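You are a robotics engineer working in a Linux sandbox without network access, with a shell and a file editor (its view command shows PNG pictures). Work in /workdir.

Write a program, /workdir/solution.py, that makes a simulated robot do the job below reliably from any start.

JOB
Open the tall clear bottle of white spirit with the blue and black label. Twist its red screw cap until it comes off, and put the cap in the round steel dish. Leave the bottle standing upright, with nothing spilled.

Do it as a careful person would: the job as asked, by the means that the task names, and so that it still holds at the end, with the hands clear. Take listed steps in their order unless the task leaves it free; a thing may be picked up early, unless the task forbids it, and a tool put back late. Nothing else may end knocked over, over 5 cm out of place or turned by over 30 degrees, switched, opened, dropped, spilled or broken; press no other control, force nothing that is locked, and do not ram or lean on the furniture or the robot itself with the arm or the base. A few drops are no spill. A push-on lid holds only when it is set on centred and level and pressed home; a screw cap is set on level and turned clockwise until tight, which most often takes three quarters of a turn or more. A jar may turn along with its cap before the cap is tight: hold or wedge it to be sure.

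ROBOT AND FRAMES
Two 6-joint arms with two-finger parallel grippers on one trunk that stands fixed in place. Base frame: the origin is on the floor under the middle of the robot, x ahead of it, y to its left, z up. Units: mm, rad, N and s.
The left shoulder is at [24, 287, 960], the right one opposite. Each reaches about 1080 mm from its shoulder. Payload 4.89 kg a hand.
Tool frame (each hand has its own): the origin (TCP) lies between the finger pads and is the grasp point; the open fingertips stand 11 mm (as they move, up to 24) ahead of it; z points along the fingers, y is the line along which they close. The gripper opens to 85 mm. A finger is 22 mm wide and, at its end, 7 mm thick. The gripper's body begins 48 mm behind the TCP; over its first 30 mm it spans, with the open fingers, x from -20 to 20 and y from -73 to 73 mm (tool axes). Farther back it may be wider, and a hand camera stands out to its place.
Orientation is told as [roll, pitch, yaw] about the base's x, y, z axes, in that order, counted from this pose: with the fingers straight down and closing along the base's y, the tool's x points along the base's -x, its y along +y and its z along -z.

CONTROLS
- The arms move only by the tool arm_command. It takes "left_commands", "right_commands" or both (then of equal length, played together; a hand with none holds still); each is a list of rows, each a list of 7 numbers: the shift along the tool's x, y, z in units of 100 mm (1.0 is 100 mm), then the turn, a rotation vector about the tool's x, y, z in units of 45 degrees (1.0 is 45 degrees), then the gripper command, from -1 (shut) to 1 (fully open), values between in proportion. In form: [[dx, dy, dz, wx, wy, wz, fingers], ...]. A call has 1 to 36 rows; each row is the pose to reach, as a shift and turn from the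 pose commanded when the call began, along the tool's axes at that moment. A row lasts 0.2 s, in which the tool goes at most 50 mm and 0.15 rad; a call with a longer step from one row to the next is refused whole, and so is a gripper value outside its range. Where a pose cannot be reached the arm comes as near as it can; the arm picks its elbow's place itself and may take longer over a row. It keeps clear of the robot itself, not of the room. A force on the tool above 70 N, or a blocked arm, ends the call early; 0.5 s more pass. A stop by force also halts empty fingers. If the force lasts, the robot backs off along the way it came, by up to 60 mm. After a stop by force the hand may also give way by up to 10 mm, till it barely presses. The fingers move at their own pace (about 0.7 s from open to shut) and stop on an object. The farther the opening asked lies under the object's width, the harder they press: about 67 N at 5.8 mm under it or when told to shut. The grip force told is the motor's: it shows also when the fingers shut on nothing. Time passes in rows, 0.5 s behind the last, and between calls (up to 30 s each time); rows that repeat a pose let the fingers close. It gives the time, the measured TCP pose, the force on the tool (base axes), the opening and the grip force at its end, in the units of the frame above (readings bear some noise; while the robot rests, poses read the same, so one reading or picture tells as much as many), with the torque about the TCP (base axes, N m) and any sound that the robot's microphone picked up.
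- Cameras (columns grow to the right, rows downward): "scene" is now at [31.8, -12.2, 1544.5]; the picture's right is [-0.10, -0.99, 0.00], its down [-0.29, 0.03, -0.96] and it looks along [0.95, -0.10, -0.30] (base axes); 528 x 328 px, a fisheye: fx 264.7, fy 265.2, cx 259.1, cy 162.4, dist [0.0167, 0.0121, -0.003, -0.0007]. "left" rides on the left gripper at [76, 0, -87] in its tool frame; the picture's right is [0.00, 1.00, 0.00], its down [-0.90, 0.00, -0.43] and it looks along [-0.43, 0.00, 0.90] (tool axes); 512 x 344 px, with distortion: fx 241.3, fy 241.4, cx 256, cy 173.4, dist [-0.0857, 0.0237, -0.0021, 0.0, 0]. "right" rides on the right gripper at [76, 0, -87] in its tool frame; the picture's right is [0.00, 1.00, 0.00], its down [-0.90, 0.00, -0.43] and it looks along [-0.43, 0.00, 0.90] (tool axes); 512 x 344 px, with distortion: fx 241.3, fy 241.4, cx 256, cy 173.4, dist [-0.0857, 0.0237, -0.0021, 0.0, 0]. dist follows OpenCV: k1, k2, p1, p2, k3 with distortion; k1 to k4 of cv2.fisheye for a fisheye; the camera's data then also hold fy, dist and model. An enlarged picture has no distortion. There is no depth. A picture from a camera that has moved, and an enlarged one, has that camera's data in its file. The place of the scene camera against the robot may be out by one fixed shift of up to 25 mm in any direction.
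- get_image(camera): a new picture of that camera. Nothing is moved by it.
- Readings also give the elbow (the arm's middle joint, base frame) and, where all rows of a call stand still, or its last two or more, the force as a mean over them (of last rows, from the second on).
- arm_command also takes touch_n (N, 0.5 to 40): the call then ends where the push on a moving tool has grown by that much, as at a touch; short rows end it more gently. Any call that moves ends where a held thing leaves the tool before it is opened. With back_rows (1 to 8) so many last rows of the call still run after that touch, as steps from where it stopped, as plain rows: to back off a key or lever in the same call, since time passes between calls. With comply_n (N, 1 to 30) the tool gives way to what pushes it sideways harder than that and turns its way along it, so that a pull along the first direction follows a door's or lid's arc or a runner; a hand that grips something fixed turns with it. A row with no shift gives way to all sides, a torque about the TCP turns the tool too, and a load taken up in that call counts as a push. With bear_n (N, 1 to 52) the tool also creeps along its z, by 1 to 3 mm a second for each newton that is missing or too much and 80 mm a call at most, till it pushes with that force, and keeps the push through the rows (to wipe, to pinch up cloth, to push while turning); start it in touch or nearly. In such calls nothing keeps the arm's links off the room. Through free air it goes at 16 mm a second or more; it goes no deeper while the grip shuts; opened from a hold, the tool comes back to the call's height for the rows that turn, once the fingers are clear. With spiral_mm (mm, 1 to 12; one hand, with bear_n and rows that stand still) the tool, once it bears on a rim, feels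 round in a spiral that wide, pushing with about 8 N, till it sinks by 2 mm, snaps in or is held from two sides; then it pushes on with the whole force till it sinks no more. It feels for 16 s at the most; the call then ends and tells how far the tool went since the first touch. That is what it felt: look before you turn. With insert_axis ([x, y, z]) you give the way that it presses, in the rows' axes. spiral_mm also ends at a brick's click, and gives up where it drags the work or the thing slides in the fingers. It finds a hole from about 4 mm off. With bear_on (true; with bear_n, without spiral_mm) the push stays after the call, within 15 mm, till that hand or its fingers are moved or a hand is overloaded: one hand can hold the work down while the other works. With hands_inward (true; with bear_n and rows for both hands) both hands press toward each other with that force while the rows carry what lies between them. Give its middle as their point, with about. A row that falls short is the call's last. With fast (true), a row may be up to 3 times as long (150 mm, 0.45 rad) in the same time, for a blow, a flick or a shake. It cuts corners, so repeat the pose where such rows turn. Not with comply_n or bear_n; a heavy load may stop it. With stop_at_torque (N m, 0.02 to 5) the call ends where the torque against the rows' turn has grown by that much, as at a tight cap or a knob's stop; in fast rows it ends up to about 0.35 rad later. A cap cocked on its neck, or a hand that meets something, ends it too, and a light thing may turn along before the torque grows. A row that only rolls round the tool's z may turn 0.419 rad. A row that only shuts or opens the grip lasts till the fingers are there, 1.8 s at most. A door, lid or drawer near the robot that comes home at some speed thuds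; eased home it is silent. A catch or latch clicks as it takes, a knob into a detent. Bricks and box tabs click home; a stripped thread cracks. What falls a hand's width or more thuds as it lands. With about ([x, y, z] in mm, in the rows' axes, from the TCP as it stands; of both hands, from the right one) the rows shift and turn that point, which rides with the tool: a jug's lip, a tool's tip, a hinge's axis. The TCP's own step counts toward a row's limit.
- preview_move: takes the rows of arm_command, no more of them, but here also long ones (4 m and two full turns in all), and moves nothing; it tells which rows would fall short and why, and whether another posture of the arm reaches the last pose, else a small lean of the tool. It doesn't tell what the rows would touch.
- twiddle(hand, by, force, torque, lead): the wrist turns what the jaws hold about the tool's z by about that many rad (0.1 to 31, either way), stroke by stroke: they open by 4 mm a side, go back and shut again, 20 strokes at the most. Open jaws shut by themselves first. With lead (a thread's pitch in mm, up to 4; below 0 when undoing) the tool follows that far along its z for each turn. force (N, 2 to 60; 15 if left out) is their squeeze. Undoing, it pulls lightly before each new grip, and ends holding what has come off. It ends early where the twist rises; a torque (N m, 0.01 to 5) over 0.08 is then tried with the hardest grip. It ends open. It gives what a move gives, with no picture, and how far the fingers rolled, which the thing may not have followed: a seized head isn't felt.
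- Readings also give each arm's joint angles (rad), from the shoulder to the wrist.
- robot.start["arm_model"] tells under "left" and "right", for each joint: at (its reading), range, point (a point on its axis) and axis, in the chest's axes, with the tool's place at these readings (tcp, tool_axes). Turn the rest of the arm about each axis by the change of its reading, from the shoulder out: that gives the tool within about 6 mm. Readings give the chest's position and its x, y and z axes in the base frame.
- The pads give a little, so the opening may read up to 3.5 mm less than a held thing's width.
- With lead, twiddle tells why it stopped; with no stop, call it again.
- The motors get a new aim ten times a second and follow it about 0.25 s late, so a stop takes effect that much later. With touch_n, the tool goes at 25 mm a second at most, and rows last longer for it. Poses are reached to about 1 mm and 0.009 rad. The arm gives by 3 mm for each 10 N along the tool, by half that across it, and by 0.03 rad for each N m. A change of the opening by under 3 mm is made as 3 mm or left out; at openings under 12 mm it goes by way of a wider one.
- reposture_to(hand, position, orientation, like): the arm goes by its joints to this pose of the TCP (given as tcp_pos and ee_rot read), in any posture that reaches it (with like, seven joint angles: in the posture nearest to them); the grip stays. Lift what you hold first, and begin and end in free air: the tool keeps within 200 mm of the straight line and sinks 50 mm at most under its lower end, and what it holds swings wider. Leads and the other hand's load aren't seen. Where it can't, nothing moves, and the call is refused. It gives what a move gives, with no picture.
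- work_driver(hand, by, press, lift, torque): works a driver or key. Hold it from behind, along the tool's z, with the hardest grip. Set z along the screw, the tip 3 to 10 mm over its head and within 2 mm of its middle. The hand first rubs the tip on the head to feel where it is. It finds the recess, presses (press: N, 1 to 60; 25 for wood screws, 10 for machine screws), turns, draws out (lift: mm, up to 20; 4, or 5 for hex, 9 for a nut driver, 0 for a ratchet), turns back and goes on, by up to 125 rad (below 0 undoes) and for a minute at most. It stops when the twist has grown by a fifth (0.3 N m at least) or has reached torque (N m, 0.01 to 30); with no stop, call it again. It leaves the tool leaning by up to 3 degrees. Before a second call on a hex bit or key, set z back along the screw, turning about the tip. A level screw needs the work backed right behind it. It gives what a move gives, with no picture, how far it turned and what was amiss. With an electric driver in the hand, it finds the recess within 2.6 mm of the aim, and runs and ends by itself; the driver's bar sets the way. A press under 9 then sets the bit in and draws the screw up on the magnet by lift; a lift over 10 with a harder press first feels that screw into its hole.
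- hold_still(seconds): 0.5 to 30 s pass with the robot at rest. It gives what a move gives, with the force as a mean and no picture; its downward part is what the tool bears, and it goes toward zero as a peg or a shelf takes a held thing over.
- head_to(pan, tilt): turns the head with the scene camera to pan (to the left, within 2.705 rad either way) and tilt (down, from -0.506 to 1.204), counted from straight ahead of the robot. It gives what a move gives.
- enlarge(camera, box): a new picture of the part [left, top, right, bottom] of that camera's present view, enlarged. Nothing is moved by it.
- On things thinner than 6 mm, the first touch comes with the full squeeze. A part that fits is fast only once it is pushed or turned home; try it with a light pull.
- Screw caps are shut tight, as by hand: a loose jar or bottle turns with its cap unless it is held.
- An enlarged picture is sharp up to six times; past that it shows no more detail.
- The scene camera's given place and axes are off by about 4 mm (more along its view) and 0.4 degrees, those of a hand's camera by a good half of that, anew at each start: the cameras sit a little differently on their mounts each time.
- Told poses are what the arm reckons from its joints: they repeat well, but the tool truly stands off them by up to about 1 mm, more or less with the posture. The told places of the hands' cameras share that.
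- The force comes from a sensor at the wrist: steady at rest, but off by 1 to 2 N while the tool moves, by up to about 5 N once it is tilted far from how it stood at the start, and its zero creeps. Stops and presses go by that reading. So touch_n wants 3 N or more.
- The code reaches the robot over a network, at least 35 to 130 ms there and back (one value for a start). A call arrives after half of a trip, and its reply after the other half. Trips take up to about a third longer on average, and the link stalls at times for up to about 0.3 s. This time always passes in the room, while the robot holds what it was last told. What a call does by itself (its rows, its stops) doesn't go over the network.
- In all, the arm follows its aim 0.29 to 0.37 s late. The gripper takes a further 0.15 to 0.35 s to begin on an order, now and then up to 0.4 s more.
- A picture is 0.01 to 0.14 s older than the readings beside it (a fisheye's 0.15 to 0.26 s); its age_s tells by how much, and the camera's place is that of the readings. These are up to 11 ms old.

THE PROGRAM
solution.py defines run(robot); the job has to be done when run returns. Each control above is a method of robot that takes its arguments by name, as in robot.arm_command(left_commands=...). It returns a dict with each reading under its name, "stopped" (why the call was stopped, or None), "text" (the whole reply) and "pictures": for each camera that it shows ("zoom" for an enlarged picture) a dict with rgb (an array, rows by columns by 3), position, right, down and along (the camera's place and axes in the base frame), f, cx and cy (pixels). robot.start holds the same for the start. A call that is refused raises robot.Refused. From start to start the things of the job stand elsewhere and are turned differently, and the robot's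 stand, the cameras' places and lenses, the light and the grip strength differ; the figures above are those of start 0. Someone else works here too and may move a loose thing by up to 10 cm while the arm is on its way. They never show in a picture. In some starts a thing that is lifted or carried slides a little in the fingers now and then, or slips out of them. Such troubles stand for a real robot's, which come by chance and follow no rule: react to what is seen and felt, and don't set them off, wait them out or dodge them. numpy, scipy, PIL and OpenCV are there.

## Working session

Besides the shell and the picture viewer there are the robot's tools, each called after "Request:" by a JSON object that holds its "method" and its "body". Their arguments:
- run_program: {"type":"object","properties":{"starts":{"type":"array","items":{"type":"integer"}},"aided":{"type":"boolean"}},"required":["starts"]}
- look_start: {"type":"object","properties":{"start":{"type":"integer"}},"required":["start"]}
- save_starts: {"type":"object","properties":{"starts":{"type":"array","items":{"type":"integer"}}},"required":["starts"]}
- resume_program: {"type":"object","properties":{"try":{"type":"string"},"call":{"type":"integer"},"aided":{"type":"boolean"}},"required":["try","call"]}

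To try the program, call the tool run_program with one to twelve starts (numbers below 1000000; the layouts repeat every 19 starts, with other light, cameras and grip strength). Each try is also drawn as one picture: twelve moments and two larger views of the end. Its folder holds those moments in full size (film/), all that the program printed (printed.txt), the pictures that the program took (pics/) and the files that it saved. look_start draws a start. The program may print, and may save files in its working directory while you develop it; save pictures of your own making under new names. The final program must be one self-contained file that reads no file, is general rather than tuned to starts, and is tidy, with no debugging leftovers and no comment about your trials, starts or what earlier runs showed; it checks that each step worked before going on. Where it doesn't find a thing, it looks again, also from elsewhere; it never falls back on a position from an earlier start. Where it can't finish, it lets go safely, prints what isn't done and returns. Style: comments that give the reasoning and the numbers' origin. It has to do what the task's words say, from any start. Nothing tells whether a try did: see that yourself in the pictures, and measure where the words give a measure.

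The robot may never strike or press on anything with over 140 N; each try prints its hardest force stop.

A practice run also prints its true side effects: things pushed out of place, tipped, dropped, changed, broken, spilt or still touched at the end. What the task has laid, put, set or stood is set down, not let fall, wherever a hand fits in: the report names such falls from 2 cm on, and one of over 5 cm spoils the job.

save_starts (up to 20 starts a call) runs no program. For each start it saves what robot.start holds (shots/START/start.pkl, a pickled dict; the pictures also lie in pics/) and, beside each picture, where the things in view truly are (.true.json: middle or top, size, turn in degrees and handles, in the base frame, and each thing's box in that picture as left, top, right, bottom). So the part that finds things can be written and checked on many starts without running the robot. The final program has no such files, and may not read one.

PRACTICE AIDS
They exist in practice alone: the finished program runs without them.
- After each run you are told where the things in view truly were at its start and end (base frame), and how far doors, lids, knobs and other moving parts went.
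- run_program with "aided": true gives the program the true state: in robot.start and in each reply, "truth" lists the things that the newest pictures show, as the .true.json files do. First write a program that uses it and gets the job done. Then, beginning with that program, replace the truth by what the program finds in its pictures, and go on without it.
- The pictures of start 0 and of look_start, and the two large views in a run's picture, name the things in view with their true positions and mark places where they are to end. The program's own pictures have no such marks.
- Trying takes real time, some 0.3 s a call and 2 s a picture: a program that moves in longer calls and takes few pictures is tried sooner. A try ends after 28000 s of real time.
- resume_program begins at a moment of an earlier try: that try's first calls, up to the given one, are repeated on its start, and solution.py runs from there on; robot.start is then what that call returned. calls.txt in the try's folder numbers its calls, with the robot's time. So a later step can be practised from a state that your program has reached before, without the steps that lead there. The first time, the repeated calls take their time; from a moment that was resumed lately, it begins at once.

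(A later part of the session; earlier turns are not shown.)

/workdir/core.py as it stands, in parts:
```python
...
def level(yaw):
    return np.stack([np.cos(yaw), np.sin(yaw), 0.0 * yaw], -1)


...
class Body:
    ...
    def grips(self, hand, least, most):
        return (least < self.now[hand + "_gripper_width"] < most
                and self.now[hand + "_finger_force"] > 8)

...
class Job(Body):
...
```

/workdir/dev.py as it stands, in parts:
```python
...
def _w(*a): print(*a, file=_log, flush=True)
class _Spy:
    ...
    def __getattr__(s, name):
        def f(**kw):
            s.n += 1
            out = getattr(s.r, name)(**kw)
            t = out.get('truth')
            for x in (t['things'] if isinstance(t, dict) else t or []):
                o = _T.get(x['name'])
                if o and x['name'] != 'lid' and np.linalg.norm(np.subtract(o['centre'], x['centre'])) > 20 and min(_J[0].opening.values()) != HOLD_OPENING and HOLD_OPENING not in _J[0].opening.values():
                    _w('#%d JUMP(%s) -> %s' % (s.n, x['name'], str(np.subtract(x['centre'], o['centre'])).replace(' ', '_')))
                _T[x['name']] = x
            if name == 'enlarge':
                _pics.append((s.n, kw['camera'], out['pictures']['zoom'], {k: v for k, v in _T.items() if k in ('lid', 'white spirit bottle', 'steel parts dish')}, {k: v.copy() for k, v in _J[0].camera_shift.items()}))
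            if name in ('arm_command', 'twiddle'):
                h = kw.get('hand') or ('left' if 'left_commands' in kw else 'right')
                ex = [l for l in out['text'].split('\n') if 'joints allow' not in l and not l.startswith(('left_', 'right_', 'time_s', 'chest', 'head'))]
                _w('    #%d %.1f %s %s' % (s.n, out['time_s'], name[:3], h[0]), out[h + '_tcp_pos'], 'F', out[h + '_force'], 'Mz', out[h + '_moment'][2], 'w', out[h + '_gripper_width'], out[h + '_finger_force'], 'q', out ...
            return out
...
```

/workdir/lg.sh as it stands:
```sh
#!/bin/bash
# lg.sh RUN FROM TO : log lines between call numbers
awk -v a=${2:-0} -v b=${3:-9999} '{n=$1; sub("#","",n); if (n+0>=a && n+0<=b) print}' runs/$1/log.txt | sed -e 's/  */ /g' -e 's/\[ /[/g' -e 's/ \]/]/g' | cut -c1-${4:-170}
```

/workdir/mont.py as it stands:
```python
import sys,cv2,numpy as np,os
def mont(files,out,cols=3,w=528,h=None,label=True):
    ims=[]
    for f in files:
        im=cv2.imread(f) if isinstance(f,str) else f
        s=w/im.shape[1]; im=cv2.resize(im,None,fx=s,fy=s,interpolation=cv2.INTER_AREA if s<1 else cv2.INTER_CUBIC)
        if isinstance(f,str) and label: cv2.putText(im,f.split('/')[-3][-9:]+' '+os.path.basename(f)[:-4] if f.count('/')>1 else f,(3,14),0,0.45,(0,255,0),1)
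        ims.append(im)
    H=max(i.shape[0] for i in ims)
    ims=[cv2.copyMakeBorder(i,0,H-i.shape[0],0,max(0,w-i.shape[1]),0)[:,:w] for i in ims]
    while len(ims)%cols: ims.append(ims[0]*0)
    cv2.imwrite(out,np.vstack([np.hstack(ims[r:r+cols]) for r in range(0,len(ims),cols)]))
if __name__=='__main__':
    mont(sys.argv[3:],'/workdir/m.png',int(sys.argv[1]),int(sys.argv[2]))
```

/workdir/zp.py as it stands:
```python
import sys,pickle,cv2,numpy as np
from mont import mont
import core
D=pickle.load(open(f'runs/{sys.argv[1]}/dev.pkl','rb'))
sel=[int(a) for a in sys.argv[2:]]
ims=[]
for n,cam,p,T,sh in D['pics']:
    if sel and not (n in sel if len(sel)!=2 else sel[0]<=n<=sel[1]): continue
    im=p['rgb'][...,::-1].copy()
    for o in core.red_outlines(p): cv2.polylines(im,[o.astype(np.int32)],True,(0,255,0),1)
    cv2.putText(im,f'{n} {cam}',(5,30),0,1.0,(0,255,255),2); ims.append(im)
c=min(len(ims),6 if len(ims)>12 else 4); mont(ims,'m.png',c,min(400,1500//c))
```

```bash
cd /workdir && sed -i "s/if o and x\['name'\] != 'lid' and/if o and x['name'] in ('white spirit bottle', 'steel parts dish') and/; s/ and min(_J\[0\].opening.values()) != HOLD_OPENING and HOLD_OPENING not in _J\[0\].opening.values():/ and ('dish' in x['name'] or HOLD_OPENING not in _J[0].opening.values()):/" dev.py && grep -n JUMP -B1 dev.py | cut -c1-260; grep -h 'tcp-axis' runs/01[56]*/log.txt | sed -e 's/.*tool) //' -e 's/[][]//g' | awk '{print $2, $3}' | python3 -c "
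import sys,numpy as np
a=np.loadtxt(sys.stdin); print(len(a)); print('y',a[:,0].mean(),a[:,0].std(),np.sort(a[:,0])[[0,1,-2,-1]]); print('z',a[:,1].mean(),a[:,1].std(),np.sort(a[:,1]))"; ./lg.sh 016_start37 60 110 200 | grep -v '^ #'
```

```text
17-                if o and x['name'] in ('white spirit bottle', 'steel parts dish') and np.linalg.norm(np.subtract(o['centre'], x['centre'])) > 20 and ('dish' in x['name'] or HOLD_OPENING not in _J[0].opening.values()):
18:                    _w('#%d JUMP(%s) -> %s' % (s.n, x['name'], str(np.subtract(x['centre'], o['centre'])).replace(' ', '_')))
51
y 0.18235294117647058 0.4453268825203246 [-1.  -0.5  1.   1.1]
z -3.1823529411764704 1.6361966757413473 [-7.4 -6.8 -6.8 -5.6 -5.4 -5.4 -5.2 -5.  -4.5 -4.4 -4.4 -4.1 -4.1 -4.
 -4.  -3.9 -3.8 -3.8 -3.7 -3.6 -3.6 -3.4 -3.3 -3.3 -3.1 -2.8 -2.8 -2.6
 -2.6 -2.6 -2.6 -2.4 -2.4 -2.4 -2.3 -2.3 -2.3 -2.2 -2.1 -2.1 -2.  -2.
 -1.9 -1.8 -1.5 -1.4 -1.3 -1.3 -0.7  0.1  0.6]
#60 leans_in_hand() -> False top [914.6 -46.6 1046.4] err [-1.4 0.4 -11.6] tilt 0 yaw 76.0
#61 see_dish(scene) -> True score 0.91 rim [863.4 -377. 842.4] err [-4.6 -2.]
#67 see_bottle(left) -> True top [884.1 -60.1 1046.4] err [-3.9 1.9 0.4] tilt 0 yaw 75.0
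#67 refind_bottle() -> None top [884.1 -60.1 1046.4] err [-3.9 1.9 0.4] tilt 0 yaw 75.0
#67 release_bottle(left) -> None top [884.1 -60.1 1046.4] err [-3.9 1.9 0.4] tilt 0 yaw 75.0
#67 carry_bottle(left,[810. -100. 1046.4]) -> None top [884.1 -60.1 1046.4] err [-3.9 1.9 0.4] tilt 0 yaw 75.0
#68 see_dish(scene) -> True score 0.91 rim [862.4 -378. 842.4] err [-5.6 -3.]
#68 work_spot(left) -> (381.32,[810. -100. 1046.4]) top [884.1 -60.1 1046.4] err [-3.9 1.9 0.4] tilt 0 yaw 75.0
#68 work_spot(right) -> (inf,None) top [884.1 -60.1 1046.4] err [-3.9 1.9 0.4] tilt 0 yaw 75.0
#68 plan() -> (left,[810. -100. 1046.4]) top [884.1 -60.1 1046.4] err [-3.9 1.9 0.4] tilt 0 yaw 75.0
#69 see_bottle() -> False top [884.1 -60.1 1046.4] err [-3.9 1.9 0.4] tilt 0 yaw 75.0
#72 see_bottle(left) -> True top [884.2 -60.2 1046.4] err [-3.8 1.8 0.4] tilt 0 yaw 75.0
#75 see_bottle(left) -> True top [883.9 -59.9 1046.4] err [-4.1 2.1 0.4] tilt 0 yaw 75.0
#78 see_bottle(left) -> True top [883.5 -59.5 1046.4] err [-4.5 2.5 0.4] tilt 0 yaw 75.0
#80 see_bottle(None) -> False top [883.5 -59.5 1046.4] err [-4.5 2.5 0.4] tilt 0 yaw 75.0
#82 see_bottle(None) -> False top [883.5 -59.5 1046.4] err [-4.5 2.5 0.4] tilt 0 yaw 75.0
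#83 take_bottle(left) -> True top [883.5 -59.5 1046.4] err [-4.5 2.5 -0.6] tilt 0 yaw 75.0 tcp-axis(tool) [2.5 0.2 -6.8]
#89 see_bottle(left) -> True top [884.3 -62. 1046.4] err [-4.7 2. 0.4] tilt 0 yaw 74.0
#89 refind_bottle() -> None top [884.3 -62. 1046.4] err [-4.7 2. 0.4] tilt 0 yaw 74.0
#89 release_bottle(left) -> None top [884.3 -62. 1046.4] err [-4.7 2. 0.4] tilt 0 yaw 74.0
#89 carry_bottle(left,[810. -100. 1046.4]) -> None top [884.3 -62. 1046.4] err [-4.7 2. 0.4] tilt 0 yaw 74.0
#90 see_dish(scene) -> True score 0.90 rim [864.4 -376. 842.4] err [-3.6 -1.]
#90 work_spot(left) -> (381.32,[810. -100. 1046.4]) top [884.3 -62. 1046.4] err [-4.7 2. 0.4] tilt 0 yaw 74.0
#90 work_spot(right) -> (inf,None) top [884.3 -62. 1046.4] err [-4.7 2. 0.4] tilt 0 yaw 74.0
#90 plan() -> (left,[810. -100. 1046.4]) top [884.3 -62. 1046.4] err [-4.7 2. 0.4] tilt 0 yaw 74.0
#91 see_bottle() -> False top [884.3 -62. 1046.4] err [-4.7 2. 0.4] tilt 0 yaw 74.0
#94 see_bottle(left) -> True top [884.1 -61.7 1046.4] err [-4.9 2.3 0.4] tilt 0 yaw 74.0
#97 see_bottle(left) -> True top [883.6 -61.7 1046.4] err [-5.4 2.3 0.4] tilt 0 yaw 74.0
#100 see_bottle(left) -> True top [884.3 -61.7 1046.4] err [-4.7 2.3 0.4] tilt 0 yaw 74.0
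#102 see_bottle(None) -> False top [884.3 -61.7 1046.4] err [-4.7 2.3 0.4] tilt 0 yaw 74.0
#104 see_bottle(None) -> False top [884.3 -61.7 1046.4] err [-4.7 2.3 0.4] tilt 0 yaw 74.0
#105 take_bottle(left) -> True top [884.3 -61.7 1046.4] err [-4.7 3.3 -0.6] tilt 0 yaw 74.0 tcp-axis(tool) [2.6 0.3 -7.4]
#107 leans_in_hand() -> False top [884.3 -61.7 1046.4] err [-5.7 2.3 -11.6] tilt 0 yaw 74.0
#108 see_dish(scene) -> True score 0.91 rim [863.4 -377. 842.4] err [-4.6 -2.]
#110 leans_in_hand() -> False top [829.7 -89.7 1046.4] err [-5.3 3.3 -11.6] tilt 1 yaw 71.0
```

```bash
cd /workdir && ./lg.sh 016_start37 54 66 200 | grep '^ #' ; echo; ./lg.sh 016_start37 81 89 200 | grep '^ #'; echo;  ./lg.sh 016_start37 103 122 200 | grep '^ #'; echo; ./lg.sh 016_start2 118 215 200 | grep -E 'take_b|^ #' | grep -E 'take_b| w (6|7)[0-9]' | cut -c1-150
```

```text
 #54 50.2 arm l [880.0, -28.5, 943.0] F [0.6, 5.6, -0.5] Mz -0.67 w 85.1 0.0 q 1.26 -0.065 
 #56 52.8 arm l [913.5, -45.3, 934.0] F [0.9, 5.8, -0.6] Mz -0.72 w 85.1 0.1 q 1.091 -0.065 
 #58 54.8 arm l [913.3, -45.7, 934.4] F [-0.5, 4.2, 1.1] Mz -0.77 w 69.2 26.1 q 1.089 -0.061 
 #59 56.2 arm l [913.6, -45.8, 945.8] F [0.8, 5.8, -7.5] Mz -0.73 w 69.2 24.5 q 1.091 -0.065 
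 #62 58.8 arm l [885.0, -60.0, 947.3] F [1.1, 5.2, 1.1] Mz -0.64 w 72.6 1.7 q 1.175 -0.065 ["stopped in row 9 (left hand): TOUCH now lies on the row's line, as far along as the tool g"]
 #63 59.7 arm l [884.9, -60.0, 947.0] F [0.2, 5.9, -0.2] Mz -0.69 w 69.2 25.3 q 1.175 -0.065 ["stopped in row 2 (left hand): TOUCH now lies on the row's line, as far along as the tool g"]
 #64 61.2 arm l [885.0, -59.9, 947.1] F [0.9, 5.3, -0.6] Mz -0.66 w 85.1 0.0 q 1.176 -0.065 
 #65 63.6 arm l [763.7, 10.5, 988.5] F [1.0, 5.3, -0.6] Mz -0.67 w 85.1 0.0 q 1.71 -0.082 

 #81 73.4 arm l [882.0, -58.4, 933.7] F [0.4, 5.8, -0.7] Mz -0.67 w 85.1 0.0 q 1.187 -0.061 
 #83 75.4 arm l [881.8, -58.2, 934.0] F [0.0, 6.5, 0.3] Mz -0.68 w 69.2 26.4 q 1.189 -0.061 
 #84 76.6 arm l [882.5, -59.1, 947.0] F [0.4, 4.5, 0.3] Mz -0.74 w 71.8 15.9 q 1.187 -0.061 
 #85 77.6 arm l [882.4, -58.7, 947.3] F [0.8, 4.7, -2.7] Mz -0.74 w 69.2 26.1 q 1.189 -0.061 ["stopped in row 2 (left hand): TOUCH now lies on the row's line, as far along as the tool g"]
 #86 79.7 arm l [882.4, -58.7, 947.3] F [1.0, 6.0, -0.8] Mz -0.76 w 85.1 0.2 q 1.189 -0.061 
 #87 82.0 arm l [761.2, 11.2, 989.3] F [1.3, 5.7, -0.6] Mz -0.75 w 85.1 0.0 q 1.719 -0.077 

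 #103 91.2 arm l [882.5, -60.8, 933.2] F [0.8, 5.7, -0.7] Mz -0.71 w 85.1 0.1 q 1.178 -0.07 
 #105 93.2 arm l [882.4, -60.8, 933.9] F [-0.4, 6.1, 0.7] Mz -0.69 w 69.2 26.9 q 1.18 -0.07 
 #106 94.6 arm l [883.0, -60.1, 944.7] F [1.0, 6.1, -7.6] Mz -0.76 w 69.2 26.3 q 1.183 -0.072 
 #109 98.1 arm l [828.1, -88.7, 945.1] F [1.5, 5.7, -7.2] Mz -0.75 w 69.2 26.2 q 1.316 -0.065 
 #112 100.0 arm l [808.4, -99.4, 946.1] F [0.8, 6.0, -7.2] Mz -0.7 w 69.2 26.5 q 1.358 -0.068 
 #113 102.5 arm l [808.5, -99.1, 934.3] F [0.3, 5.5, -3.3] Mz -0.64 w 69.2 26.9 q 1.358 -0.07 ["stopped in row 9 (left hand): TOUCH now lies on the row's line, as far along as the tool g"]
 #114 104.2 arm l [808.5, -99.1, 934.3] F [0.7, 5.8, -0.4] Mz -0.67 w 84.7 0.1 q 1.356 -0.07 
 #115 106.5 arm l [694.1, -19.3, 975.6] F [1.1, 5.3, -0.5] Mz -0.67 w 84.7 0.1 q 1.852 -0.087 
 #120 107.8 arm l [679.0, -10.7, 973.6] F [1.2, 5.6, -0.5] Mz -0.7 w 84.7 0.1 q 1.906 -0.091 

 #133 161.3 arm l [776.0, -38.5, 935.2] F [-1.6, 1.3, 2.9] Mz 0.1 w 69.0 29.1 q 1.583 -0.079 
#133 take_bottle(left) -> True top [778.3 -40.6 1047.2] err [-1.7 0.4 0.2] tilt 0 yaw 62.0 tcp-axis(tool) [1.6 -0.1 -4.4]
 #134 163.7 arm l [776.2, -40.2, 946.9] F [-1.5, 0.1, -7.4] Mz 0.07 w 69.0 28.3 q 1.583 -0.08 
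 #137 165.3 arm l [776.7, -32.7, 948.5] F [-0.8, 2.1, 2.6] Mz 0.07 w 72.9 2.2 q 1.593 -0.08 ["stopped in row 3 (left hand): TOUCH now lies on the row'
 #138 166.3 arm l [775.8, -32.6, 948.8] F [-1.6, 0.2, -2.4] Mz 0.12 w 68.2 21.9 q 1.599 -0.08 ["stopped in row 2 (left hand): TOUCH now lies on the ro
 #154 183.6 arm l [775.6, -31.0, 934.8] F [-1.9, 0.9, 2.6] Mz 0.12 w 68.2 21.9 q 1.599 -0.075 
#154 take_bottle(left) -> True top [777.4 -33.4 1047.2] err [-2.6 0.6 0.2] tilt 0 yaw 65.0 tcp-axis(tool) [1.8 0.2 -5.]
 #155 184.9 arm l [775.3, -32.0, 945.8] F [-1.5, -0.3, -7.2] Mz 0.12 w 68.2 21.2 q 1.6 -0.075 
 #158 186.8 arm l [780.3, -18.1, 948.4] F [-1.4, 1.0, 0.6] Mz 0.12 w 71.0 0.4 q 1.611 -0.075 ["stopped in row 5 (left hand): TOUCH now lies on the row
 #159 187.8 arm l [780.0, -18.3, 948.6] F [-1.3, 0.5, -2.1] Mz 0.11 w 67.5 20.4 q 1.611 -0.077 ["stopped in row 2 (left hand): TOUCH now lies on the r
 #175 204.2 arm l [781.3, -19.3, 934.7] F [-1.8, 1.3, 1.3] Mz 0.13 w 68.2 14.2 q 1.604 -0.082 
#175 take_bottle(left) -> True top [783.6 -20.7 1047.2] err [-1.4 0.3 0.2] tilt 0 yaw 70.0 tcp-axis(tool) [1.4 -0.5 -3.8]
 #176 206.3 arm l [781.5, -19.8, 947.0] F [-2.1, -0.5, -0.2] Mz 0.15 w 67.5 16.4 q 1.604 -0.082 
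 #177 207.5 arm l [781.5, -19.8, 946.9] F [-1.7, -0.3, 0.2] Mz 0.13 w 67.5 16.8 q 1.604 -0.082 ["stopped in row 3 (left hand): TOUCH now lies on the r
 #193 223.6 arm l [781.3, -19.9, 935.0] F [-2.4, 1.3, 1.3] Mz 0.15 w 67.9 13.3 q 1.6 -0.07 
#193 take_bottle(left) -> True top [782.9 -21.9 1047.2] err [-2.1 0.1 0.2] tilt 0 yaw 72.0 tcp-axis(tool) [1.4 -0.1 -4.]
 #194 224.9 arm l [781.0, -20.8, 945.5] F [-2.3, -0.4, -6.8] Mz 0.18 w 67.9 12.6 q 1.604 -0.07 
 #197 228.4 arm l [808.6, 30.9, 947.2] F [-1.8, -0.7, -6.8] Mz 0.18 w 67.9 11.9 q 1.609 -0.08 
 #200 231.9 arm l [868.1, 31.1, 946.0] F [-1.9, -0.5, -6.6] Mz 0.16 w 67.9 12.1 q 1.414 -0.068 
 #203 235.2 arm l [918.2, 48.3, 946.5] F [-2.1, -0.4, -6.7] Mz 0.13 w 67.9 12.1 q 1.26 -0.065 
 #204 237.7 arm l [918.4, 49.0, 935.2] F [-1.4, 0.4, -2.5] Mz 0.07 w 67.9 12.4 q 1.258 -0.065 ["stopped in row 9 (left hand): TOUCH now lies on the ro
```

```bash
cd /workdir && cat > t13.py <<'E'
import glob,re,sys
for f in sorted(glob.glob(f'runs/{sys.argv[1]}_start*/log.txt')):
    L=[re.sub(' +',' ',l).strip() for l in open(f)]
    o=[];last=None
    for i,l in enumerate(L):
        m=re.search(r'^#\d+ [\d.]+ arm .* w ([\d.]+) ([\d.]+) q',l)
        if m: last=m.groups()
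        if 'take_bottle' in l and 'True' in l: o.append('%s/%s'%last)
        if 'open_bottle' in l: o.append('|')
    print(f[5:-8],' '.join(o))
E
python3 t13.py '01[23456]'
```

```text
012_start2 69.8/42.2 69.4/28.6 69.4/29.6
013_start0 70.0/42.8 |
013_start1 69.2/27.7 68.8/28.6 |
013_start10 70.5/37.6 |
013_start12 70.7/29.3 70.4/27.4 69.7/22.5 69.7/22.6 | 69.7/22.8 69.7/22.6
013_start13 70.7/34.9 70.7/34.2 |
013_start15 69.1/30.8 68.8/31.2 |
013_start17 69.5/36.2 69.5/36.0 |
013_start3 70.0/24.3 70.0/23.3 |
013_start4 68.6/33.4 69.3/33.9 |
013_start5 70.9/31.4 69.8/23.7 | 69.5/21.9
013_start6 68.9/29.8 68.9/29.8 |
013_start8 70.8/29.2 70.8/29.6 |
014_start10 70.8/37.9 |
014_start11 69.2/30.2 |
014_start15 69.1/31.0
014_start4 68.6/33.8 68.6/33.9 69.3/29.8 68.6/29.3 | 69.6/35.4 68.6/28.2
014_start7 69.9/51.6 69.9/48.7 |
014_start8 70.8/29.9 70.8/31.5 |
015_start100 70.4/40.3 70.4/41.0 70.0/39.9 |
015_start101 69.2/27.8 69.2/28.4 |
015_start102 70.7/35.6 70.7/35.3 |
015_start103 69.9/44.9 69.9/44.5 |
015_start104 70.0/22.8 69.6/22.6 70.0/22.4 |
015_start15 69.1/30.9 68.8/30.9 | 69.6/34.7
015_start33 68.8/34.9 68.8/30.6 |
015_start35 69.2/37.2 68.8/29.3 |
015_start37 69.2/25.3 69.2/26.6 |
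015_start47 69.3/29.1 69.3/29.4 |
016_start1 69.2/28.3 69.2/29.4 | 69.2/28.6
016_start100 70.4/40.6 70.4/40.5 | 69.7/33.9
016_start2 69.8/42.1 70.6/42.2 | 69.0/29.1 68.2/21.9 68.2/14.2 67.9/13.3
016_start3 70.0/24.2 70.0/23.3 | 69.7/21.3
016_start37 69.2/26.1 69.2/26.4 69.2/26.9 69.2/27.8 | 69.2/27.3
016_start4 68.6/29.0 68.6/34.2 68.6/29.4 68.6/33.4 68.6/29.9 | 69.6/35.7 68.6/34.5 68.3/27.3
```

```bash
cd /workdir && sed -i 's/and self.now\[hand + "_finger_force"\] > 8)/and self.now[hand + "_finger_force"] > 5)/' core.py && cat > hook_move.py <<'E'

# ---- test hook: stale beliefs, as if someone had moved the bottle / the dish
_rng = None
_blind = {'b': 0, 'd': 0}
def _delta(self):
    global _rng
    if _rng is None: _rng = np.random.default_rng(int(abs(self.robot.start['left_tcp_pos'][0]) * 10))
    return level(np.float64(_rng.uniform(0, 6.28))) * _rng.uniform(50, 100)
_ms, _ob, _sb, _sd = Job.measure_scene, Job.open_bottle, Job.see_bottle, Job.see_dish
def _m(self):
    _ms(self)
    d = _delta(self)
    if d[0] > 30: d[0] *= -1     # a stale place beyond the bottle would be a blind ram, which no real move gives
    self.top = self.top + d; _blind['b'] = int(_rng.integers(0, 3))
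    _w('#%d JUMP(bottle) -> %s_blind%d' % (self.robot.n, str(d).replace(' ', '_'), _blind['b']))
def _o(self, hand):
    _ob(self, hand)
    d = _delta(self); self.rim = self.rim + d; _blind['d'] = int(_rng.integers(1, 3))
    _w('#%d JUMP(dish) -> %s_blind%d' % (self.robot.n, str(d).replace(' ', '_'), _blind['d']))
def _b(self, *a):
    if _blind['b']: _blind['b'] -= 1; return True
    return _sb(self, *a)
def _d(self, *a):
    if _blind['d']: _blind['d'] -= 1; return True
    return _sd(self, *a)
Job.measure_scene, Job.open_bottle, Job.see_bottle, Job.see_dish = _m, _o, _b, _d
E
cat core.py dev.py hook_move.py > solution.py; python3 -c "import solution" ; rm -f log.txt; rm -rf runs/012_* runs/013_*
```

```text
(no output)
```

Request:
{"method": "run_program", "body": {"starts": [500009,612345,777001,314159,271828,987654,424242,135790], "aided": true}}

```text
start 500009: the program ran to its end; ended at 193 s after 159 calls; force stops 0; side effects: none; picture: runs/017_start500009/film.png
truly, at the start (base frame, mm): white spirit bottle middle [998.0, -101.0, 921.0], turned -91.0 degrees; steel parts dish middle [810.0, -184.0, 821.0], turned 117.0 degrees
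truly, at the end (base frame, mm): white spirit bottle middle [1000.0, -102.0, 921.0], turned -91.0 degrees; steel parts dish middle [810.0, -184.0, 821.0], turned 117.0 degrees
truly, parts that move: bar clamp screw handle turns from -432 (shut) to 4032 (open) degrees: 0 at the start, 0 to 0 on the way, 0 at the end; bar clamp pad slides from -3 (shut) to 28 (open) mm: 0 at the start, 0 to 0 on the way, 0 at the end; spare bar clamp clutch lever turns from 0 (shut) to 14 (open) degrees: -0 at the start, -0 to -0 on the way, -0 at the end; spare bar clamp screw handle turns from -432 (shut) to 4032 (open) degrees: 0 at the start, 0 to 0 on the way, 0 at the end; spare bar clamp jaw slides from 30 (shut) to 325 (open) mm: 60 at the start, 60 to 60 on the way, 60 at the end; bar clamp jaw slides from 30 (shut) to 325 (open) mm: 122.5 at the start, 122.5 to 122.5 on the way, 122.5 at the end; caliper slider slides from 0 (shut) to 150 (open) mm: 0 at the start, 0 to 0 on the way, 0 at the end; bar clamp clutch lever turns from 0 (shut) to 14 (open) degrees: -0 at the start, -0 to -0 on the way, -0 at the end
Done: the cap is in the dish, and the open bottle stands in its place.

start 612345: the program ran to its end; ended at 240 s after 191 calls; force stops 0; side effects: none; picture: runs/017_start612345/film.png
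truly, at the start (base frame, mm): white spirit bottle middle [1019.0, -23.0, 921.0], turned 96.0 degrees; steel parts dish middle [863.0, -239.0, 821.0], turned 61.0 degrees
truly, at the end (base frame, mm): white spirit bottle middle [1023.0, -22.0, 921.0], turned 85.0 degrees; steel parts dish middle [863.0, -239.0, 821.0], turned 61.0 degrees
truly, parts that move: spare bar clamp jaw slides from 30 (shut) to 325 (open) mm: 60 at the start, 60 to 60 on the way, 60 at the end; spare bar clamp clutch lever turns from 0 (shut) to 14 (open) degrees: -0 at the start, -0 to -0 on the way, -0 at the end; bar clamp screw handle turns from -432 (shut) to 4032 (open) degrees: 0 at the start, 0 to 0 on the way, 0 at the end; bar clamp pad slides from -3 (shut) to 28 (open) mm: 0 at the start, 0 to 0 on the way, 0 at the end; bar clamp jaw slides from 30 (shut) to 325 (open) mm: 122.5 at the start, 122.5 to 122.5 on the way, 122.5 at the end; spare bar clamp screw handle turns from -432 (shut) to 4032 (open) degrees: 0 at the start, 0 to 0 on the way, 0 at the end; caliper slider slides from 0 (shut) to 150 (open) mm: 0 at the start, 0 to 0 on the way, 0 at the end; bar clamp clutch lever turns from 0 (shut) to 14 (open) degrees: -0 at the start, -0 to -0 on the way, -0 at the end
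Done: the cap is in the dish, and the open bottle stands in its place.

start 777001: the program ran to its end; ended at 215 s after 175 calls; force stops 0; side effects: none; picture: runs/017_start777001/film.png
truly, at the start (base frame, mm): white spirit bottle middle [1013.0, -83.0, 921.0], turned -101.0 degrees; steel parts dish middle [804.0, -108.0, 821.0], turned 170.0 degrees
truly, at the end (base frame, mm): white spirit bottle middle [1014.0, -82.0, 921.0], turned -106.0 degrees; steel parts dish middle [803.0, -108.0, 821.0], turned 169.0 degrees
truly, parts that move: spare bar clamp jaw slides from 30 (shut) to 325 (open) mm: 60 at the start, 60 to 60 on the way, 60 at the end; spare bar clamp clutch lever turns from 0 (shut) to 14 (open) degrees: -0 at the start, -0 to -0 on the way, -0 at the end; bar clamp screw handle turns from -432 (shut) to 4032 (open) degrees: 0 at the start, 0 to 0 on the way, 0 at the end; spare bar clamp screw handle turns from -432 (shut) to 4032 (open) degrees: 0 at the start, 0 to 0 on the way, 0 at the end; bar clamp pad slides from -3 (shut) to 28 (open) mm: 0 at the start, 0 to 0 on the way, 0 at the end; bar clamp clutch lever turns from 0 (shut) to 14 (open) degrees: -0 at the start, -0 to -0 on the way, -0 at the end; bar clamp jaw slides from 30 (shut) to 325 (open) mm: 122.5 at the start, 122.5 to 122.5 on the way, 122.5 at the end; caliper slider slides from 0 (shut) to 150 (open) mm: 0 at the start, 0 to 0 on the way, 0 at the end
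Done: the cap is in the dish, and the open bottle stands in its place.

start 314159: the program ran to its end; ended at 171 s after 150 calls; force stops 0; side effects: none; picture: runs/017_start314159/film.png
truly, at the start (base frame, mm): white spirit bottle middle [1019.0, -23.0, 921.0], turned 96.0 degrees; steel parts dish middle [863.0, -239.0, 821.0], turned 61.0 degrees
truly, at the end (base frame, mm): white spirit bottle middle [1021.0, -23.0, 921.0], turned 98.0 degrees; steel parts dish middle [863.0, -239.0, 821.0], turned 61.0 degrees
truly, parts that move: spare bar clamp jaw slides from 30 (shut) to 325 (open) mm: 60 at the start, 60 to 60 on the way, 60 at the end; spare bar clamp clutch lever turns from 0 (shut) to 14 (open) degrees: -0 at the start, -0 to -0 on the way, -0 at the end; bar clamp screw handle turns from -432 (shut) to 4032 (open) degrees: 0 at the start, 0 to 0 on the way, 0 at the end; bar clamp clutch lever turns from 0 (shut) to 14 (open) degrees: -0 at the start, -0 to -0 on the way, -0 at the end; bar clamp jaw slides from 30 (shut) to 325 (open) mm: 122.5 at the start, 122.5 to 122.5 on the way, 122.5 at the end; spare bar clamp screw handle turns from -432 (shut) to 4032 (open) degrees: 0 at the start, 0 to 0 on the way, 0 at the end; caliper slider slides from 0 (shut) to 150 (open) mm: 0 at the start, 0 to 0 on the way, 0 at the end; caliper power button slides from 0 (shut) to 1 (open) mm: -0 at the start, -0 to -0 on the way, -0 at the end
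Done: the cap is in the dish, and the open bottle stands in its place.

start 271828: the program ran to its end; ended at 194 s after 188 calls; force stops 0; side effects: none; picture: runs/017_start271828/film.png
truly, at the start (base frame, mm): white spirit bottle middle [801.0, 149.0, 921.0], turned -33.0 degrees; steel parts dish middle [854.0, -325.0, 821.0], turned -123.0 degrees
truly, at the end (base frame, mm): white spirit bottle middle [801.0, 149.0, 921.0], turned -36.0 degrees; steel parts dish middle [854.0, -325.0, 821.0], turned -123.0 degrees
truly, parts that move: spare bar clamp screw handle turns from -432 (shut) to 4032 (open) degrees: 0 at the start, 0 to 0 on the way, 0 at the end; spare bar clamp pad slides from -3 (shut) to 28 (open) mm: 0 at the start, 0 to 0 on the way, 0 at the end; spare bar clamp clutch lever turns from 0 (shut) to 14 (open) degrees: -0 at the start, -0 to -0 on the way, -0 at the end; spare bar clamp jaw slides from 30 (shut) to 325 (open) mm: 60 at the start, 60 to 60 on the way, 60 at the end; bar clamp screw handle turns from -432 (shut) to 4032 (open) degrees: 0 at the start, 0 to 0 on the way, 0 at the end; bar clamp jaw slides from 30 (shut) to 325 (open) mm: 122.5 at the start, 122.5 to 122.5 on the way, 122.5 at the end; bar clamp pad slides from -3 (shut) to 28 (open) mm: 0 at the start, 0 to 0 on the way, 0 at the end
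Done: the cap is in the dish, and the open bottle stands in its place.

start 987654: the program ran to its end; ended at 210 s after 172 calls; force stops 0; side effects: none; picture: runs/017_start987654/film.png
truly, at the start (base frame, mm): white spirit bottle middle [1013.0, -83.0, 921.0], turned -101.0 degrees; steel parts dish middle [804.0, -108.0, 821.0], turned 170.0 degrees
truly, at the end (base frame, mm): white spirit bottle middle [1016.0, -83.0, 921.0], turned -107.0 degrees; steel parts dish middle [804.0, -108.0, 821.0], turned 170.0 degrees
truly, parts that move: spare bar clamp jaw slides from 30 (shut) to 325 (open) mm: 60 at the start, 60 to 60 on the way, 60 at the end; spare bar clamp clutch lever turns from 0 (shut) to 14 (open) degrees: -0 at the start, -0 to -0 on the way, -0 at the end; bar clamp screw handle turns from -432 (shut) to 4032 (open) degrees: 0 at the start, 0 to 0 on the way, 0 at the end; bar clamp clutch lever turns from 0 (shut) to 14 (open) degrees: -0 at the start, -0 to -0 on the way, -0 at the end; bar clamp jaw slides from 30 (shut) to 325 (open) mm: 122.5 at the start, 122.5 to 122.5 on the way, 122.5 at the end; spare bar clamp screw handle turns from -432 (shut) to 4032 (open) degrees: 0 at the start, 0 to 0 on the way, 0 at the end; caliper slider slides from 0 (shut) to 150 (open) mm: 0 at the start, 0 to 0 on the way, 0 at the end; bar clamp pad slides from -3 (shut) to 28 (open) mm: 0 at the start, 0 to 0 on the way, 0 at the end
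Done: the cap is in the dish, and the open bottle stands in its place.

start 424242: the program ran to its end; ended at 120 s after 96 calls; force stops 0; side effects: none; picture: runs/017_start424242/film.png
truly, at the start (base frame, mm): white spirit bottle middle [822.0, 148.0, 921.0], turned -83.0 degrees; steel parts dish middle [800.0, -54.0, 821.0], turned -100.0 degrees; lid middle [822.0, 148.0, 1035.0], turned -83.0 degrees
truly, at the end (base frame, mm): white spirit bottle middle [822.0, 149.0, 921.0], turned -83.0 degrees; steel parts dish middle [800.0, -54.0, 821.0], turned -100.0 degrees
truly, parts that move: spare bar clamp screw handle turns from -432 (shut) to 4032 (open) degrees: 0 at the start, 0 to 0 on the way, 0 at the end; spare bar clamp clutch lever turns from 0 (shut) to 14 (open) degrees: -0 at the start, -0 to -0 on the way, -0 at the end; spare bar clamp jaw slides from 30 (shut) to 325 (open) mm: 60 at the start, 60 to 60 on the way, 60 at the end; spare bar clamp pad slides from -3 (shut) to 28 (open) mm: 0 at the start, 0 to 0 on the way, 0 at the end
Not done: the cap isn't in the dish; the hand can't get to the dish.

start 135790: the program ran to its end; ended at 188 s after 160 calls; force stops 0; side effects: none; picture: runs/017_start135790/film.png
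truly, at the start (base frame, mm): white spirit bottle middle [813.0, -68.0, 921.0], turned -164.0 degrees; steel parts dish middle [831.0, -328.0, 821.0], turned -118.0 degrees; lid middle [813.0, -68.0, 1035.0], turned -164.0 degrees
truly, at the end (base frame, mm): white spirit bottle middle [813.0, -68.0, 921.0], turned -166.0 degrees; steel parts dish middle [831.0, -328.0, 821.0], turned -118.0 degrees
truly, parts that move: spare bar clamp screw handle turns from -432 (shut) to 4032 (open) degrees: 0 at the start, 0 to 0 on the way, 0 at the end; spare bar clamp clutch lever turns from 0 (shut) to 14 (open) degrees: -0 at the start, -0 to -0 on the way, -0 at the end; spare bar clamp jaw slides from 30 (shut) to 325 (open) mm: 60 at the start, 60 to 60 on the way, 60 at the end; bar clamp screw handle turns from -432 (shut) to 4032 (open) degrees: 0 at the start, 0 to 0 on the way, 0 at the end; spare bar clamp pad slides from -3 (shut) to 28 (open) mm: 0 at the start, 0 to 0 on the way, 0 at the end; bar clamp jaw slides from 30 (shut) to 325 (open) mm: 122.5 at the start, 122.5 to 122.5 on the way, 122.5 at the end
Done: the cap is in the dish, and the open bottle stands in its place.
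```

```bash
cd /workdir; python3 sm.py 017; ./lg.sh 017_start424242 62 100 190 | grep -v '^ #'; echo; ./lg.sh 017_start777001 0 300 190 | grep -E 'see_dish|JUMP|carry_b|take_b|plan' | cut -c1-130
```

```text
017_start135790 calr[0.3 -0.5 1.] JUMPbottle=[-68.6_-62.6___0._]_blind2#32 call![-68.4 -63.1 1.] takel!#44 call![-68.4 -63.1 1.] takel!#59 call[-0.8 0.8 1.] takel!#74 takel(-2) carry takel(-2) calr[-0.2 0.1 1.] OPEN JUMPdish=[-87.4__42.5___0._]_blind1#130 PUT=T lid [832.0, -329.0, 825.0] 0 carry | dish err 20
017_start271828 call[-0. -0.4 0.9] JUMPbottle=[-79.9__47.5___0._]_blind1#32 takel!#40 takel(-2) LEAN#64 carry takel(-2) carry takel(-2) carry takel(-3) calr[-0.5 -0.5 -0.1] OPEN JUMPdish=[56.8_71.6__0._]_blind2#150 PUT=T lid [854.0, -325.0, 825.0] 0 carry | dish err 17
017_start314159 calr[0.8 -0.2 1.5] JUMPbottle=[-37.9_-33.3___0._]_blind0#32 call[-0. -0.6 1.5] takel!#47 takel(-3) carry takel(-3) calr[0.1 0.5 0.5] OPEN JUMPdish=[-69.3_-14.7___0._]_blind1#112 PUT=T lid [862.0, -240.0, 825.0] 0 carry | dish err 8
017_start424242 call[0.1 0.8 -0.7] JUMPbottle=[-58.7_-23.____0._]_blind0#32 calr[-0.7 -0.3 -0.7] taker!#47 taker(-2) call[-0.3 1. -1.7] OPEN JUMPdish=[67.8_59.1__0._]_blind1#76 let_go=None#96 | dish err 7
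017_start500009 calr[0.4 -1.4 2.4] JUMPbottle=[21.8_73.4__0._]_blind1#32 call![22.2 72. 2.4] takel!#46 call[-0.4 0.6 2.4] takel(-2) carry takel(-4) calr[0.2 -1.1 1.4] OPEN JUMPdish=[-76.5__-7.5___0._]_blind1#121 PUT=T lid [813.0, -185.0, 825.0] 0 carry | dish err 7
017_start612345 calr[0.8 -1.5 1.5] JUMPbottle=[-55.____7.3___0._]_blind0#32 call[0.4 0.4 1.5] takel!#47 takel(-3) carry takel(-6) calr[0.2 -2.5 0.5] OPEN JUMPdish=[_71.7_-48.____0._]_blind2#110 PUT=F lid [982.0, -308.0, 811.0] 180 search_cap=[976.9#133 pick_up_cap=right#142 PUT=T lid [858.0, -242.0, 825.0] 180 taker(-8) carry | dish err 87
017_start777001 calr[0.3 0.8 2.3] JUMPbottle=[-35.9_-66.____0._]_blind1#32 call![-35.5 -65.2 2.3] takel!#46 call[-0.1 0.3 2.3] takel(-2) carry takel!#95 takel(-2) calr[0.3 0.5 1.3] OPEN JUMPdish=[-25.2__72.9___0._]_blind2#124 PUT=T lid [781.0, -30.0, 817.0] 90 taker(-2) carry | dish err 77
017_start987654 calr[0.8 -0.2 1.] JUMPbottle=[-96.3_-12.9___0._]_blind1#32 call![-95.6 -13.1 1.] takel!#46 call[-0.3 -0.2 1.] takel(-2) carry takel(-2) calr[0.3 0.2 -0.] OPEN JUMPdish=[78.5_51.5__0._]_blind2#120 PUT=T lid [877.0, -35.0, 811.0] 0 taker(-4) carry | dish err 93
#62 see_bottle(None) -> True top [822.3 148.8 1045.3] err [0.3 0.8 -0.7] tilt 0 yaw -83.0
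#63 take_bottle(right) -> True top [822.3 148.8 1045.3] err [0.3 0.8 -1.7] tilt 0 yaw -83.0 tcp-axis(tool) [0.6 -0.1 -1.8]
#70 calibrate(left) -> True top [821.7 149. 1045.3] err [-0.3 1. -1.7] tilt 0 yaw -83.0 shift {'s': '[-2.7 13.9 0.9]', 'r': '[-0.7 -2.8 8.6]', 'l': '[0.8 0.4 -0.5]'}
#73 take_cap(left) -> None top [821.7 149. 1045.3] err [-0.3 -0. -1.7] tilt 0 yaw -83.0 lid [822.0, 149.0, 1036.0] 0
#76 unscrew(left) -> None top [821.7 149. 1045.3] err [-0.3 -0. -1.7] tilt 0 yaw -83.0
#76 open_bottle(left) -> None top [821.7 149. 1045.3] err [-0.3 -0. -1.7] tilt 0 yaw -83.0
#76 JUMP(dish) -> [67.8_59.1__0._]_blind1
#76 best_pose(left,[867. 4.1 841.3],20) -> ((0.00,-1.95,[857. 21.5 839.3],arr),-12.59) top [821.7 149. 1045.3] err [-0.3 -0. -1.7] tilt 0 yaw -83.0
#80 see_bottle(right) -> True top [820.6 149.1 1045.3] err [-1.4 0.1 -0.7] tilt 0 yaw -83.0
#80 refind_bottle() -> None top [820.6 149.1 1045.3] err [-1.4 0.1 -0.7] tilt 0 yaw -83.0
#80 release_bottle(right) -> None top [820.6 149.1 1045.3] err [-1.4 0.1 -0.7] tilt 0 yaw -83.0
#81 best_pose(left,[867. 4.1 841.3],20) -> ((0.17,0.00,[877. 21.5 839.3],arr),-7.94) top [820.6 149.1 1045.3] err [-1.4 0.1 -0.7] tilt 0 yaw -83.0
#83 see_dish(scene) -> True score 0.88 rim [800. -56.9 841.3] err [-0. -2.9]
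#83 return_bottle((right)) -> None top [820.6 149.1 1045.3] err [-1.4 0.1 -0.7] tilt 0 yaw -83.0
#83 best_pose(left,[867. 4.1 841.3],20) -> ((0.17,0.00,[877. 21.5 825.3],arr),-12.97) top [820.6 149.1 1045.3] err [-1.4 0.1 -0.7] tilt 0 yaw -83.0
#83 best_pose(left,[790. 420. 799.3]) -> ((0.00,-2.60,[790. 420. 825.3],arr),161.11) top [820.6 149.1 1045.3] err [-1.4 0.1 -0.7] tilt 0 yaw -83.0
#96 let_go() -> None top [820.6 149.1 1045.3] err [-1.4 0.1 -0.7] tilt 0 yaw -83.0

#12 see_dish(scene,[820.3 -109. 847.1]) -> True score 0.84 rim [819.3 -110. 847.1] err [15.3 -2.]
#26 see_dish(scene) -> True score 0.84 rim [803.3 -108. 844.3] err [-0.7 0.]
#32 JUMP(bottle) -> [-35.9_-66.____0._]_blind1
#33 see_dish(scene) -> True score 0.85 rim [805.3 -109. 844.3] err [1.3 -1.]
#33 plan() -> (left,[860. -260. 1048.3]) top [977.5 -148.2 1048.3] err [-35.5 -65.2 2.3] tilt 0 yaw -101.0
#46 take_bottle(left) -> False top [1008.1 -82.8 1048.3] err [-4.9 0.2 2.3] tilt 0 yaw -101.0
#47 see_dish(scene) -> True score 0.82 rim [804.3 -110. 844.3] err [0.3 -2.]
#47 plan() -> (left,[860. -260. 1048.3]) top [1008.1 -82.8 1048.3] err [-4.9 0.2 2.3] tilt 0 yaw -101.0
#72 take_bottle(left) -> True top [1013.6 -82. 1048.3] err [-0.4 -0. 1.3] tilt 1 yaw -101.0 tcp-axis(tool) [0.8 0.1 -2.3]
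#75 see_dish(scene) -> True score 0.84 rim [803.3 -108. 844.3] err [-0.7 0.]
#78 see_dish(scene) -> True score 0.62 rim [803.3 -108. 844.3] err [-0.7 0.]
#81 see_dish(scene) -> True score 0.53 rim [803.3 -108. 844.3] err [-0.7 0.]
#84 see_dish(scene) -> False score 0.51 rim [803.3 -108. 844.3] err [-0.7 0.]
#90 carry_bottle(left,[860. -260. 1048.3]) -> None top [848.9 -251. 1048.3] err [-10.1 10. 2.3] tilt 0 yaw -114.0
#91 see_dish(scene) -> False score 0.50 rim [803.3 -108. 844.3] err [-0.7 0.]
#91 plan() -> (left,[848.9 -251. 1048.3]) top [848.9 -251. 1048.3] err [-10.1 10. 2.3] tilt 0 yaw -114.0
#95 take_bottle(left) -> False top [859.2 -260.6 1048.3] err [0.2 0.4 2.3] tilt 0 yaw -114.0
#96 see_dish(scene) -> False score 0.49 rim [803.3 -108. 844.3] err [-0.7 0.]
#96 plan() -> (left,[859.2 -260.6 1048.3]) top [859.2 -260.6 1048.3] err [0.2 0.4 2.3] tilt 0 yaw -114.0
#111 take_bottle(left) -> True top [860.5 -261.2 1048.3] err [0.5 -0.2 1.3] tilt 0 yaw -114.0 tcp-axis(tool) [0.6 0.1 -1.8]
#124 JUMP(dish) -> [-25.2__72.9___0._]_blind2
#132 see_dish(right) -> False score 0.61 rim [778.1 -35.1 844.3] err [-25.9 72.9]
#137 see_dish(right) -> False score 0.61 rim [778.1 -35.1 844.3] err [-24.9 72.9]
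#143 see_dish(scene) -> True score 0.72 rim [804.1 -108.1 844.3] err [1.1 -0.1]
#156 take_bottle(right) -> True top [860.1 -261.3 1048.3] err [0.1 -0.3 1.3] tilt 0 yaw -114.0 tcp-axis(tool) [0.9 -0.1 -2.4]
#159 see_dish(scene) -> True score 0.70 rim [806.1 -106.1 844.3] err [3.1 1.9]
#162 see_dish(scene) -> True score 0.90 rim [805.1 -107.1 844.3] err [2.1 0.9]
#165 see_dish(scene) -> True score 0.78 rim [804.1 -105.1 844.3] err [1.1 2.9]
#168 see_dish(scene) -> True score 0.76 rim [806.1 -106.1 844.3] err [3.1 1.9]
#173 carry_bottle(right,[1013.6 -82. 1048.3]) -> None top [1014.1 -81.3 1048.3] err [0.1 0.7 2.3] tilt 0 yaw -106.0
#174 see_dish(scene) -> True score 0.84 rim [805.1 -107.1 844.3] err [2.1 0.9]
```

```bash
cd /workdir && for d in runs/01[4567]_*; do echo "${d#runs/} $(grep -E 'see_dish\((left|right)' $d/log.txt | sed -E 's/.*-> (.)[a-z]* score ([0-9.]*).*/\1\2/' | tr '\n' ' ')"; done | column -c 200; grep -h -A0 'TOUCH' runs/01[4567]_*/log.txt | awk '$0 ~ / w 3[0-9]/' | sed -e 's/  */ /g' -e 's/\[ /[/' | awk '{print $7}' | tr -d ']' | sort -n | tr '\n' ' '
```

```text
824.5 829.5 837.8 837.9 839.2 839.2 839.5 839.6 839.7 839.9 839.9 840.1 840.2 840.4 840.5 840.5 840.6 840.8 841.1 841.3 841.3 841.4 841.5 842.3 842.3 845.1 866.8 868.5 bash: column: command not found
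```

```bash
cd /workdir && for d in runs/01[4567]_*; do echo -n "${d#runs/0}: $(grep -E 'see_dish\((left|right)' $d/log.txt | sed -E 's/.*-> (.)[a-z]* score ([0-9.]*).*/\1\2/' | tr '\n' ' ')| "; done | sed 's/_start/s/g' | fold -w 220; echo; ./lg.sh 017_start987654 120 140 170 | cut -c1-150; python3 zp.py 017_start987654 $(grep -E 'see_dish\((left|right)' runs/017_start987654/log.txt | cut -d' ' -f1 | tr -d '#') 0
```

```text
14s10: T0.99 T0.66 T0.74 | 14s11: T1.00 T0.66 T0.88 | 14s15: | 14s4: T0.98 T0.65 T0.73 | 14s7: T1.00 T0.64 T0.88 | 14s8: T1.00 T0.67 T0.90 | 15s100: T0.99 T0.63 T0.77 | 15s101: T0.99 T0.65 T0.77 | 15s102: T0.99 T0.67 T0.
88 | 15s103: T1.00 T0.67 T0.88 | 15s104: T0.99 T0.67 T0.86 | 15s15: T0.99 T0.61 T0.75 | 15s33: T1.00 T0.67 T0.90 | 15s35: T1.00 T0.67 T0.88 | 15s37: T1.00 T0.68 T0.90 | 15s47: T1.00 T0.68 T0.89 | 16s1: T0.99 T0.99 T0.73 
T0.89 | 16s100: T0.93 T0.99 T0.85 T0.86 | 16s2: T0.99 T0.99 T0.81 T0.90 | 16s3: T0.97 T0.99 T0.76 T0.85 | 16s37: T1.00 T0.99 T0.78 T0.87 | 16s4: T0.98 T0.99 T0.80 T0.85 | 17s135790: T0.66 T1.00 T0.66 T0.89 | 17s271828: T
0.91 T1.00 T0.70 T0.89 | 17s314159: T0.99 T0.99 T0.69 T0.87 | 17s424242: | 17s500009: T0.89 T0.99 T0.61 T0.76 | 17s612345: F0.57 T0.75 T0.98 T0.70 T0.89 | 17s777001: F0.61 F0.61 | 17s987654: F0.56 F0.56 | 
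 #120 135.4 arm r [858.5, -261.5, 1092.0] F [0.4, 0.1, -0.5] Mz -0.01 w 34.0 65.8 q 0.459 -2.585 
#120 unscrew(right) -> None top [859.3 -260.8 1047.] err [0.3 0.2 -0.] tilt 0 yaw -115.0
#120 open_bottle(right) -> None top [859.3 -260.8 1047.] err [0.3 0.2 -0.] tilt 0 yaw -115.0
#120 JUMP(dish) -> [78.5_51.5__0._]_blind2
#120 best_pose(right,[881.8 -56.5 843.],20) -> ((0.00,-2.60,[871.8 -73.8 841.],arr),-8.95) top [859.3 -260.8 1047.] err [0.3 0.2 -0.] tilt 0 yaw -115.
 #121 136.7 arm l [857.7, -259.1, 934.7] F [2.3, -0.5, 2.6] Mz -0.02 w 69.2 25.1 q 0.642 -0.056 ["stopped in row 3 (left hand): TOUCH now lies on the 
 #122 138.6 arm l [857.7, -259.1, 934.8] F [1.3, -0.9, 0.8] Mz -0.03 w 85.1 0.0 q 0.642 -0.056 
 #123 140.9 arm l [749.6, -168.8, 976.2] F [1.3, -1.0, 0.8] Mz -0.02 w 85.1 0.0 q 1.377 -0.068 
#124 see_bottle(left) -> True top [857.7 -260.8 1047.] err [-1.3 0.2 1.] tilt 0 yaw -115.0
#124 refind_bottle() -> None top [857.7 -260.8 1047.] err [-1.3 0.2 1.] tilt 0 yaw -115.0
#124 release_bottle(left) -> None top [857.7 -260.8 1047.] err [-1.3 0.2 1.] tilt 0 yaw -115.0
 #125 145.6 arm l [447.3, 459.0, 1223.0] F [0.7, 0.0, 0.2] Mz -0.01 w 85.1 0.1 q 1.602 -0.452 
 #126 146.5 arm l [450.7, 462.1, 1219.7] F [0.4, -0.3, -0.1] Mz -0.01 w 85.1 0.1 q 1.597 -0.45 
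#126 best_pose(right,[881.8 -56.5 843.],20) -> ((0.17,0.00,[871.8 -39.2 841.],arr),24.18) top [857.7 -260.8 1047.] err [-1.3 0.2 1.] tilt 0 yaw -115.0
 #127 148.6 arm r [858.7, -261.7, 1091.5] F [0.3, -0.1, -0.7] Mz -0.01 w 34.0 65.4 q 0.463 -0.003 
 #128 150.5 arm r [858.8, -45.1, 1092.4] F [0.0, 0.1, 0.3] Mz 0.0 w 34.0 65.5 q 0.211 -0.157 
 #129 152.2 arm r [859.1, -45.2, 919.8] F [0.5, 0.5, 0.6] Mz 0.01 w 34.0 65.6 q 0.794 -0.155 
#130 see_dish(right) -> False score 0.56 rim [881.8 -56.5 843.] err [77.8 51.5]
 #131 153.9 arm r [868.5, -40.0, 860.6] F [0.3, 0.1, 0.2] Mz 0.02 w 34.0 65.6 q 0.801 -0.154 
 #132 157.2 arm r [873.9, -38.1, 829.5] F [0.5, 0.5, 1.4] Mz 0.0 w 34.0 66.3 q 0.794 -0.152 ["stopped in row 13 (right hand): TOUCH now lies on the ro
 #133 159.1 arm r [873.9, -38.1, 829.5] F [0.4, 0.4, 0.8] Mz 0.01 w 54.7 0.0 q 0.794 -0.152 
 #134 160.9 arm r [858.6, -45.8, 919.7] F [0.6, 0.5, 0.6] Mz -0.01 w 54.7 0.0 q 0.801 -0.166 
#135 see_dish(right) -> False score 0.56 rim [881.8 -56.5 843.] err [77.8 51.5]
#136 find_cap(right,[881.8 -56.5 843.]) -> [870.2 -37.1 815.] top [857.7 -260.8 1047.] err [-1.3 0.2 1.] tilt 0 yaw -115.0 lid [877.0, -35.0, 811.0] 0
#136 cap_in_dish(right) -> True score 0.56 rim [881.8 -56.5 843.] err [77.8 51.5] lid [877.0, -35.0, 811.0] 0
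#136 put_cap(right) -> True top [857.7 -260.8 1047.] err [-1.3 0.2 1.] tilt 0 yaw -115.0 lid [877.0, -35.0, 811.0] 0
 #137 163.0 arm r [858.7, -46.2, 1091.7] F [0.0, 0.6, 0.2] Mz -0.01 w 54.7 0.1 q 0.243 -0.166 
 #138 166.7 arm r [448.8, -461.3, 1218.6] F [0.5, 0.5, 0.0] Mz 0.0 w 54.7 0.1 q 1.607 -0.459 
 #139 168.4 arm r [449.6, -461.1, 1219.1] F [0.7, 0.7, 0.3] Mz 0.0 w 84.9 0.0 q 1.606 -0.457 
#140 see_dish(scene) -> True score 0.74 rim [805.8 -108.5 843.] err [1.8 -0.5]
```

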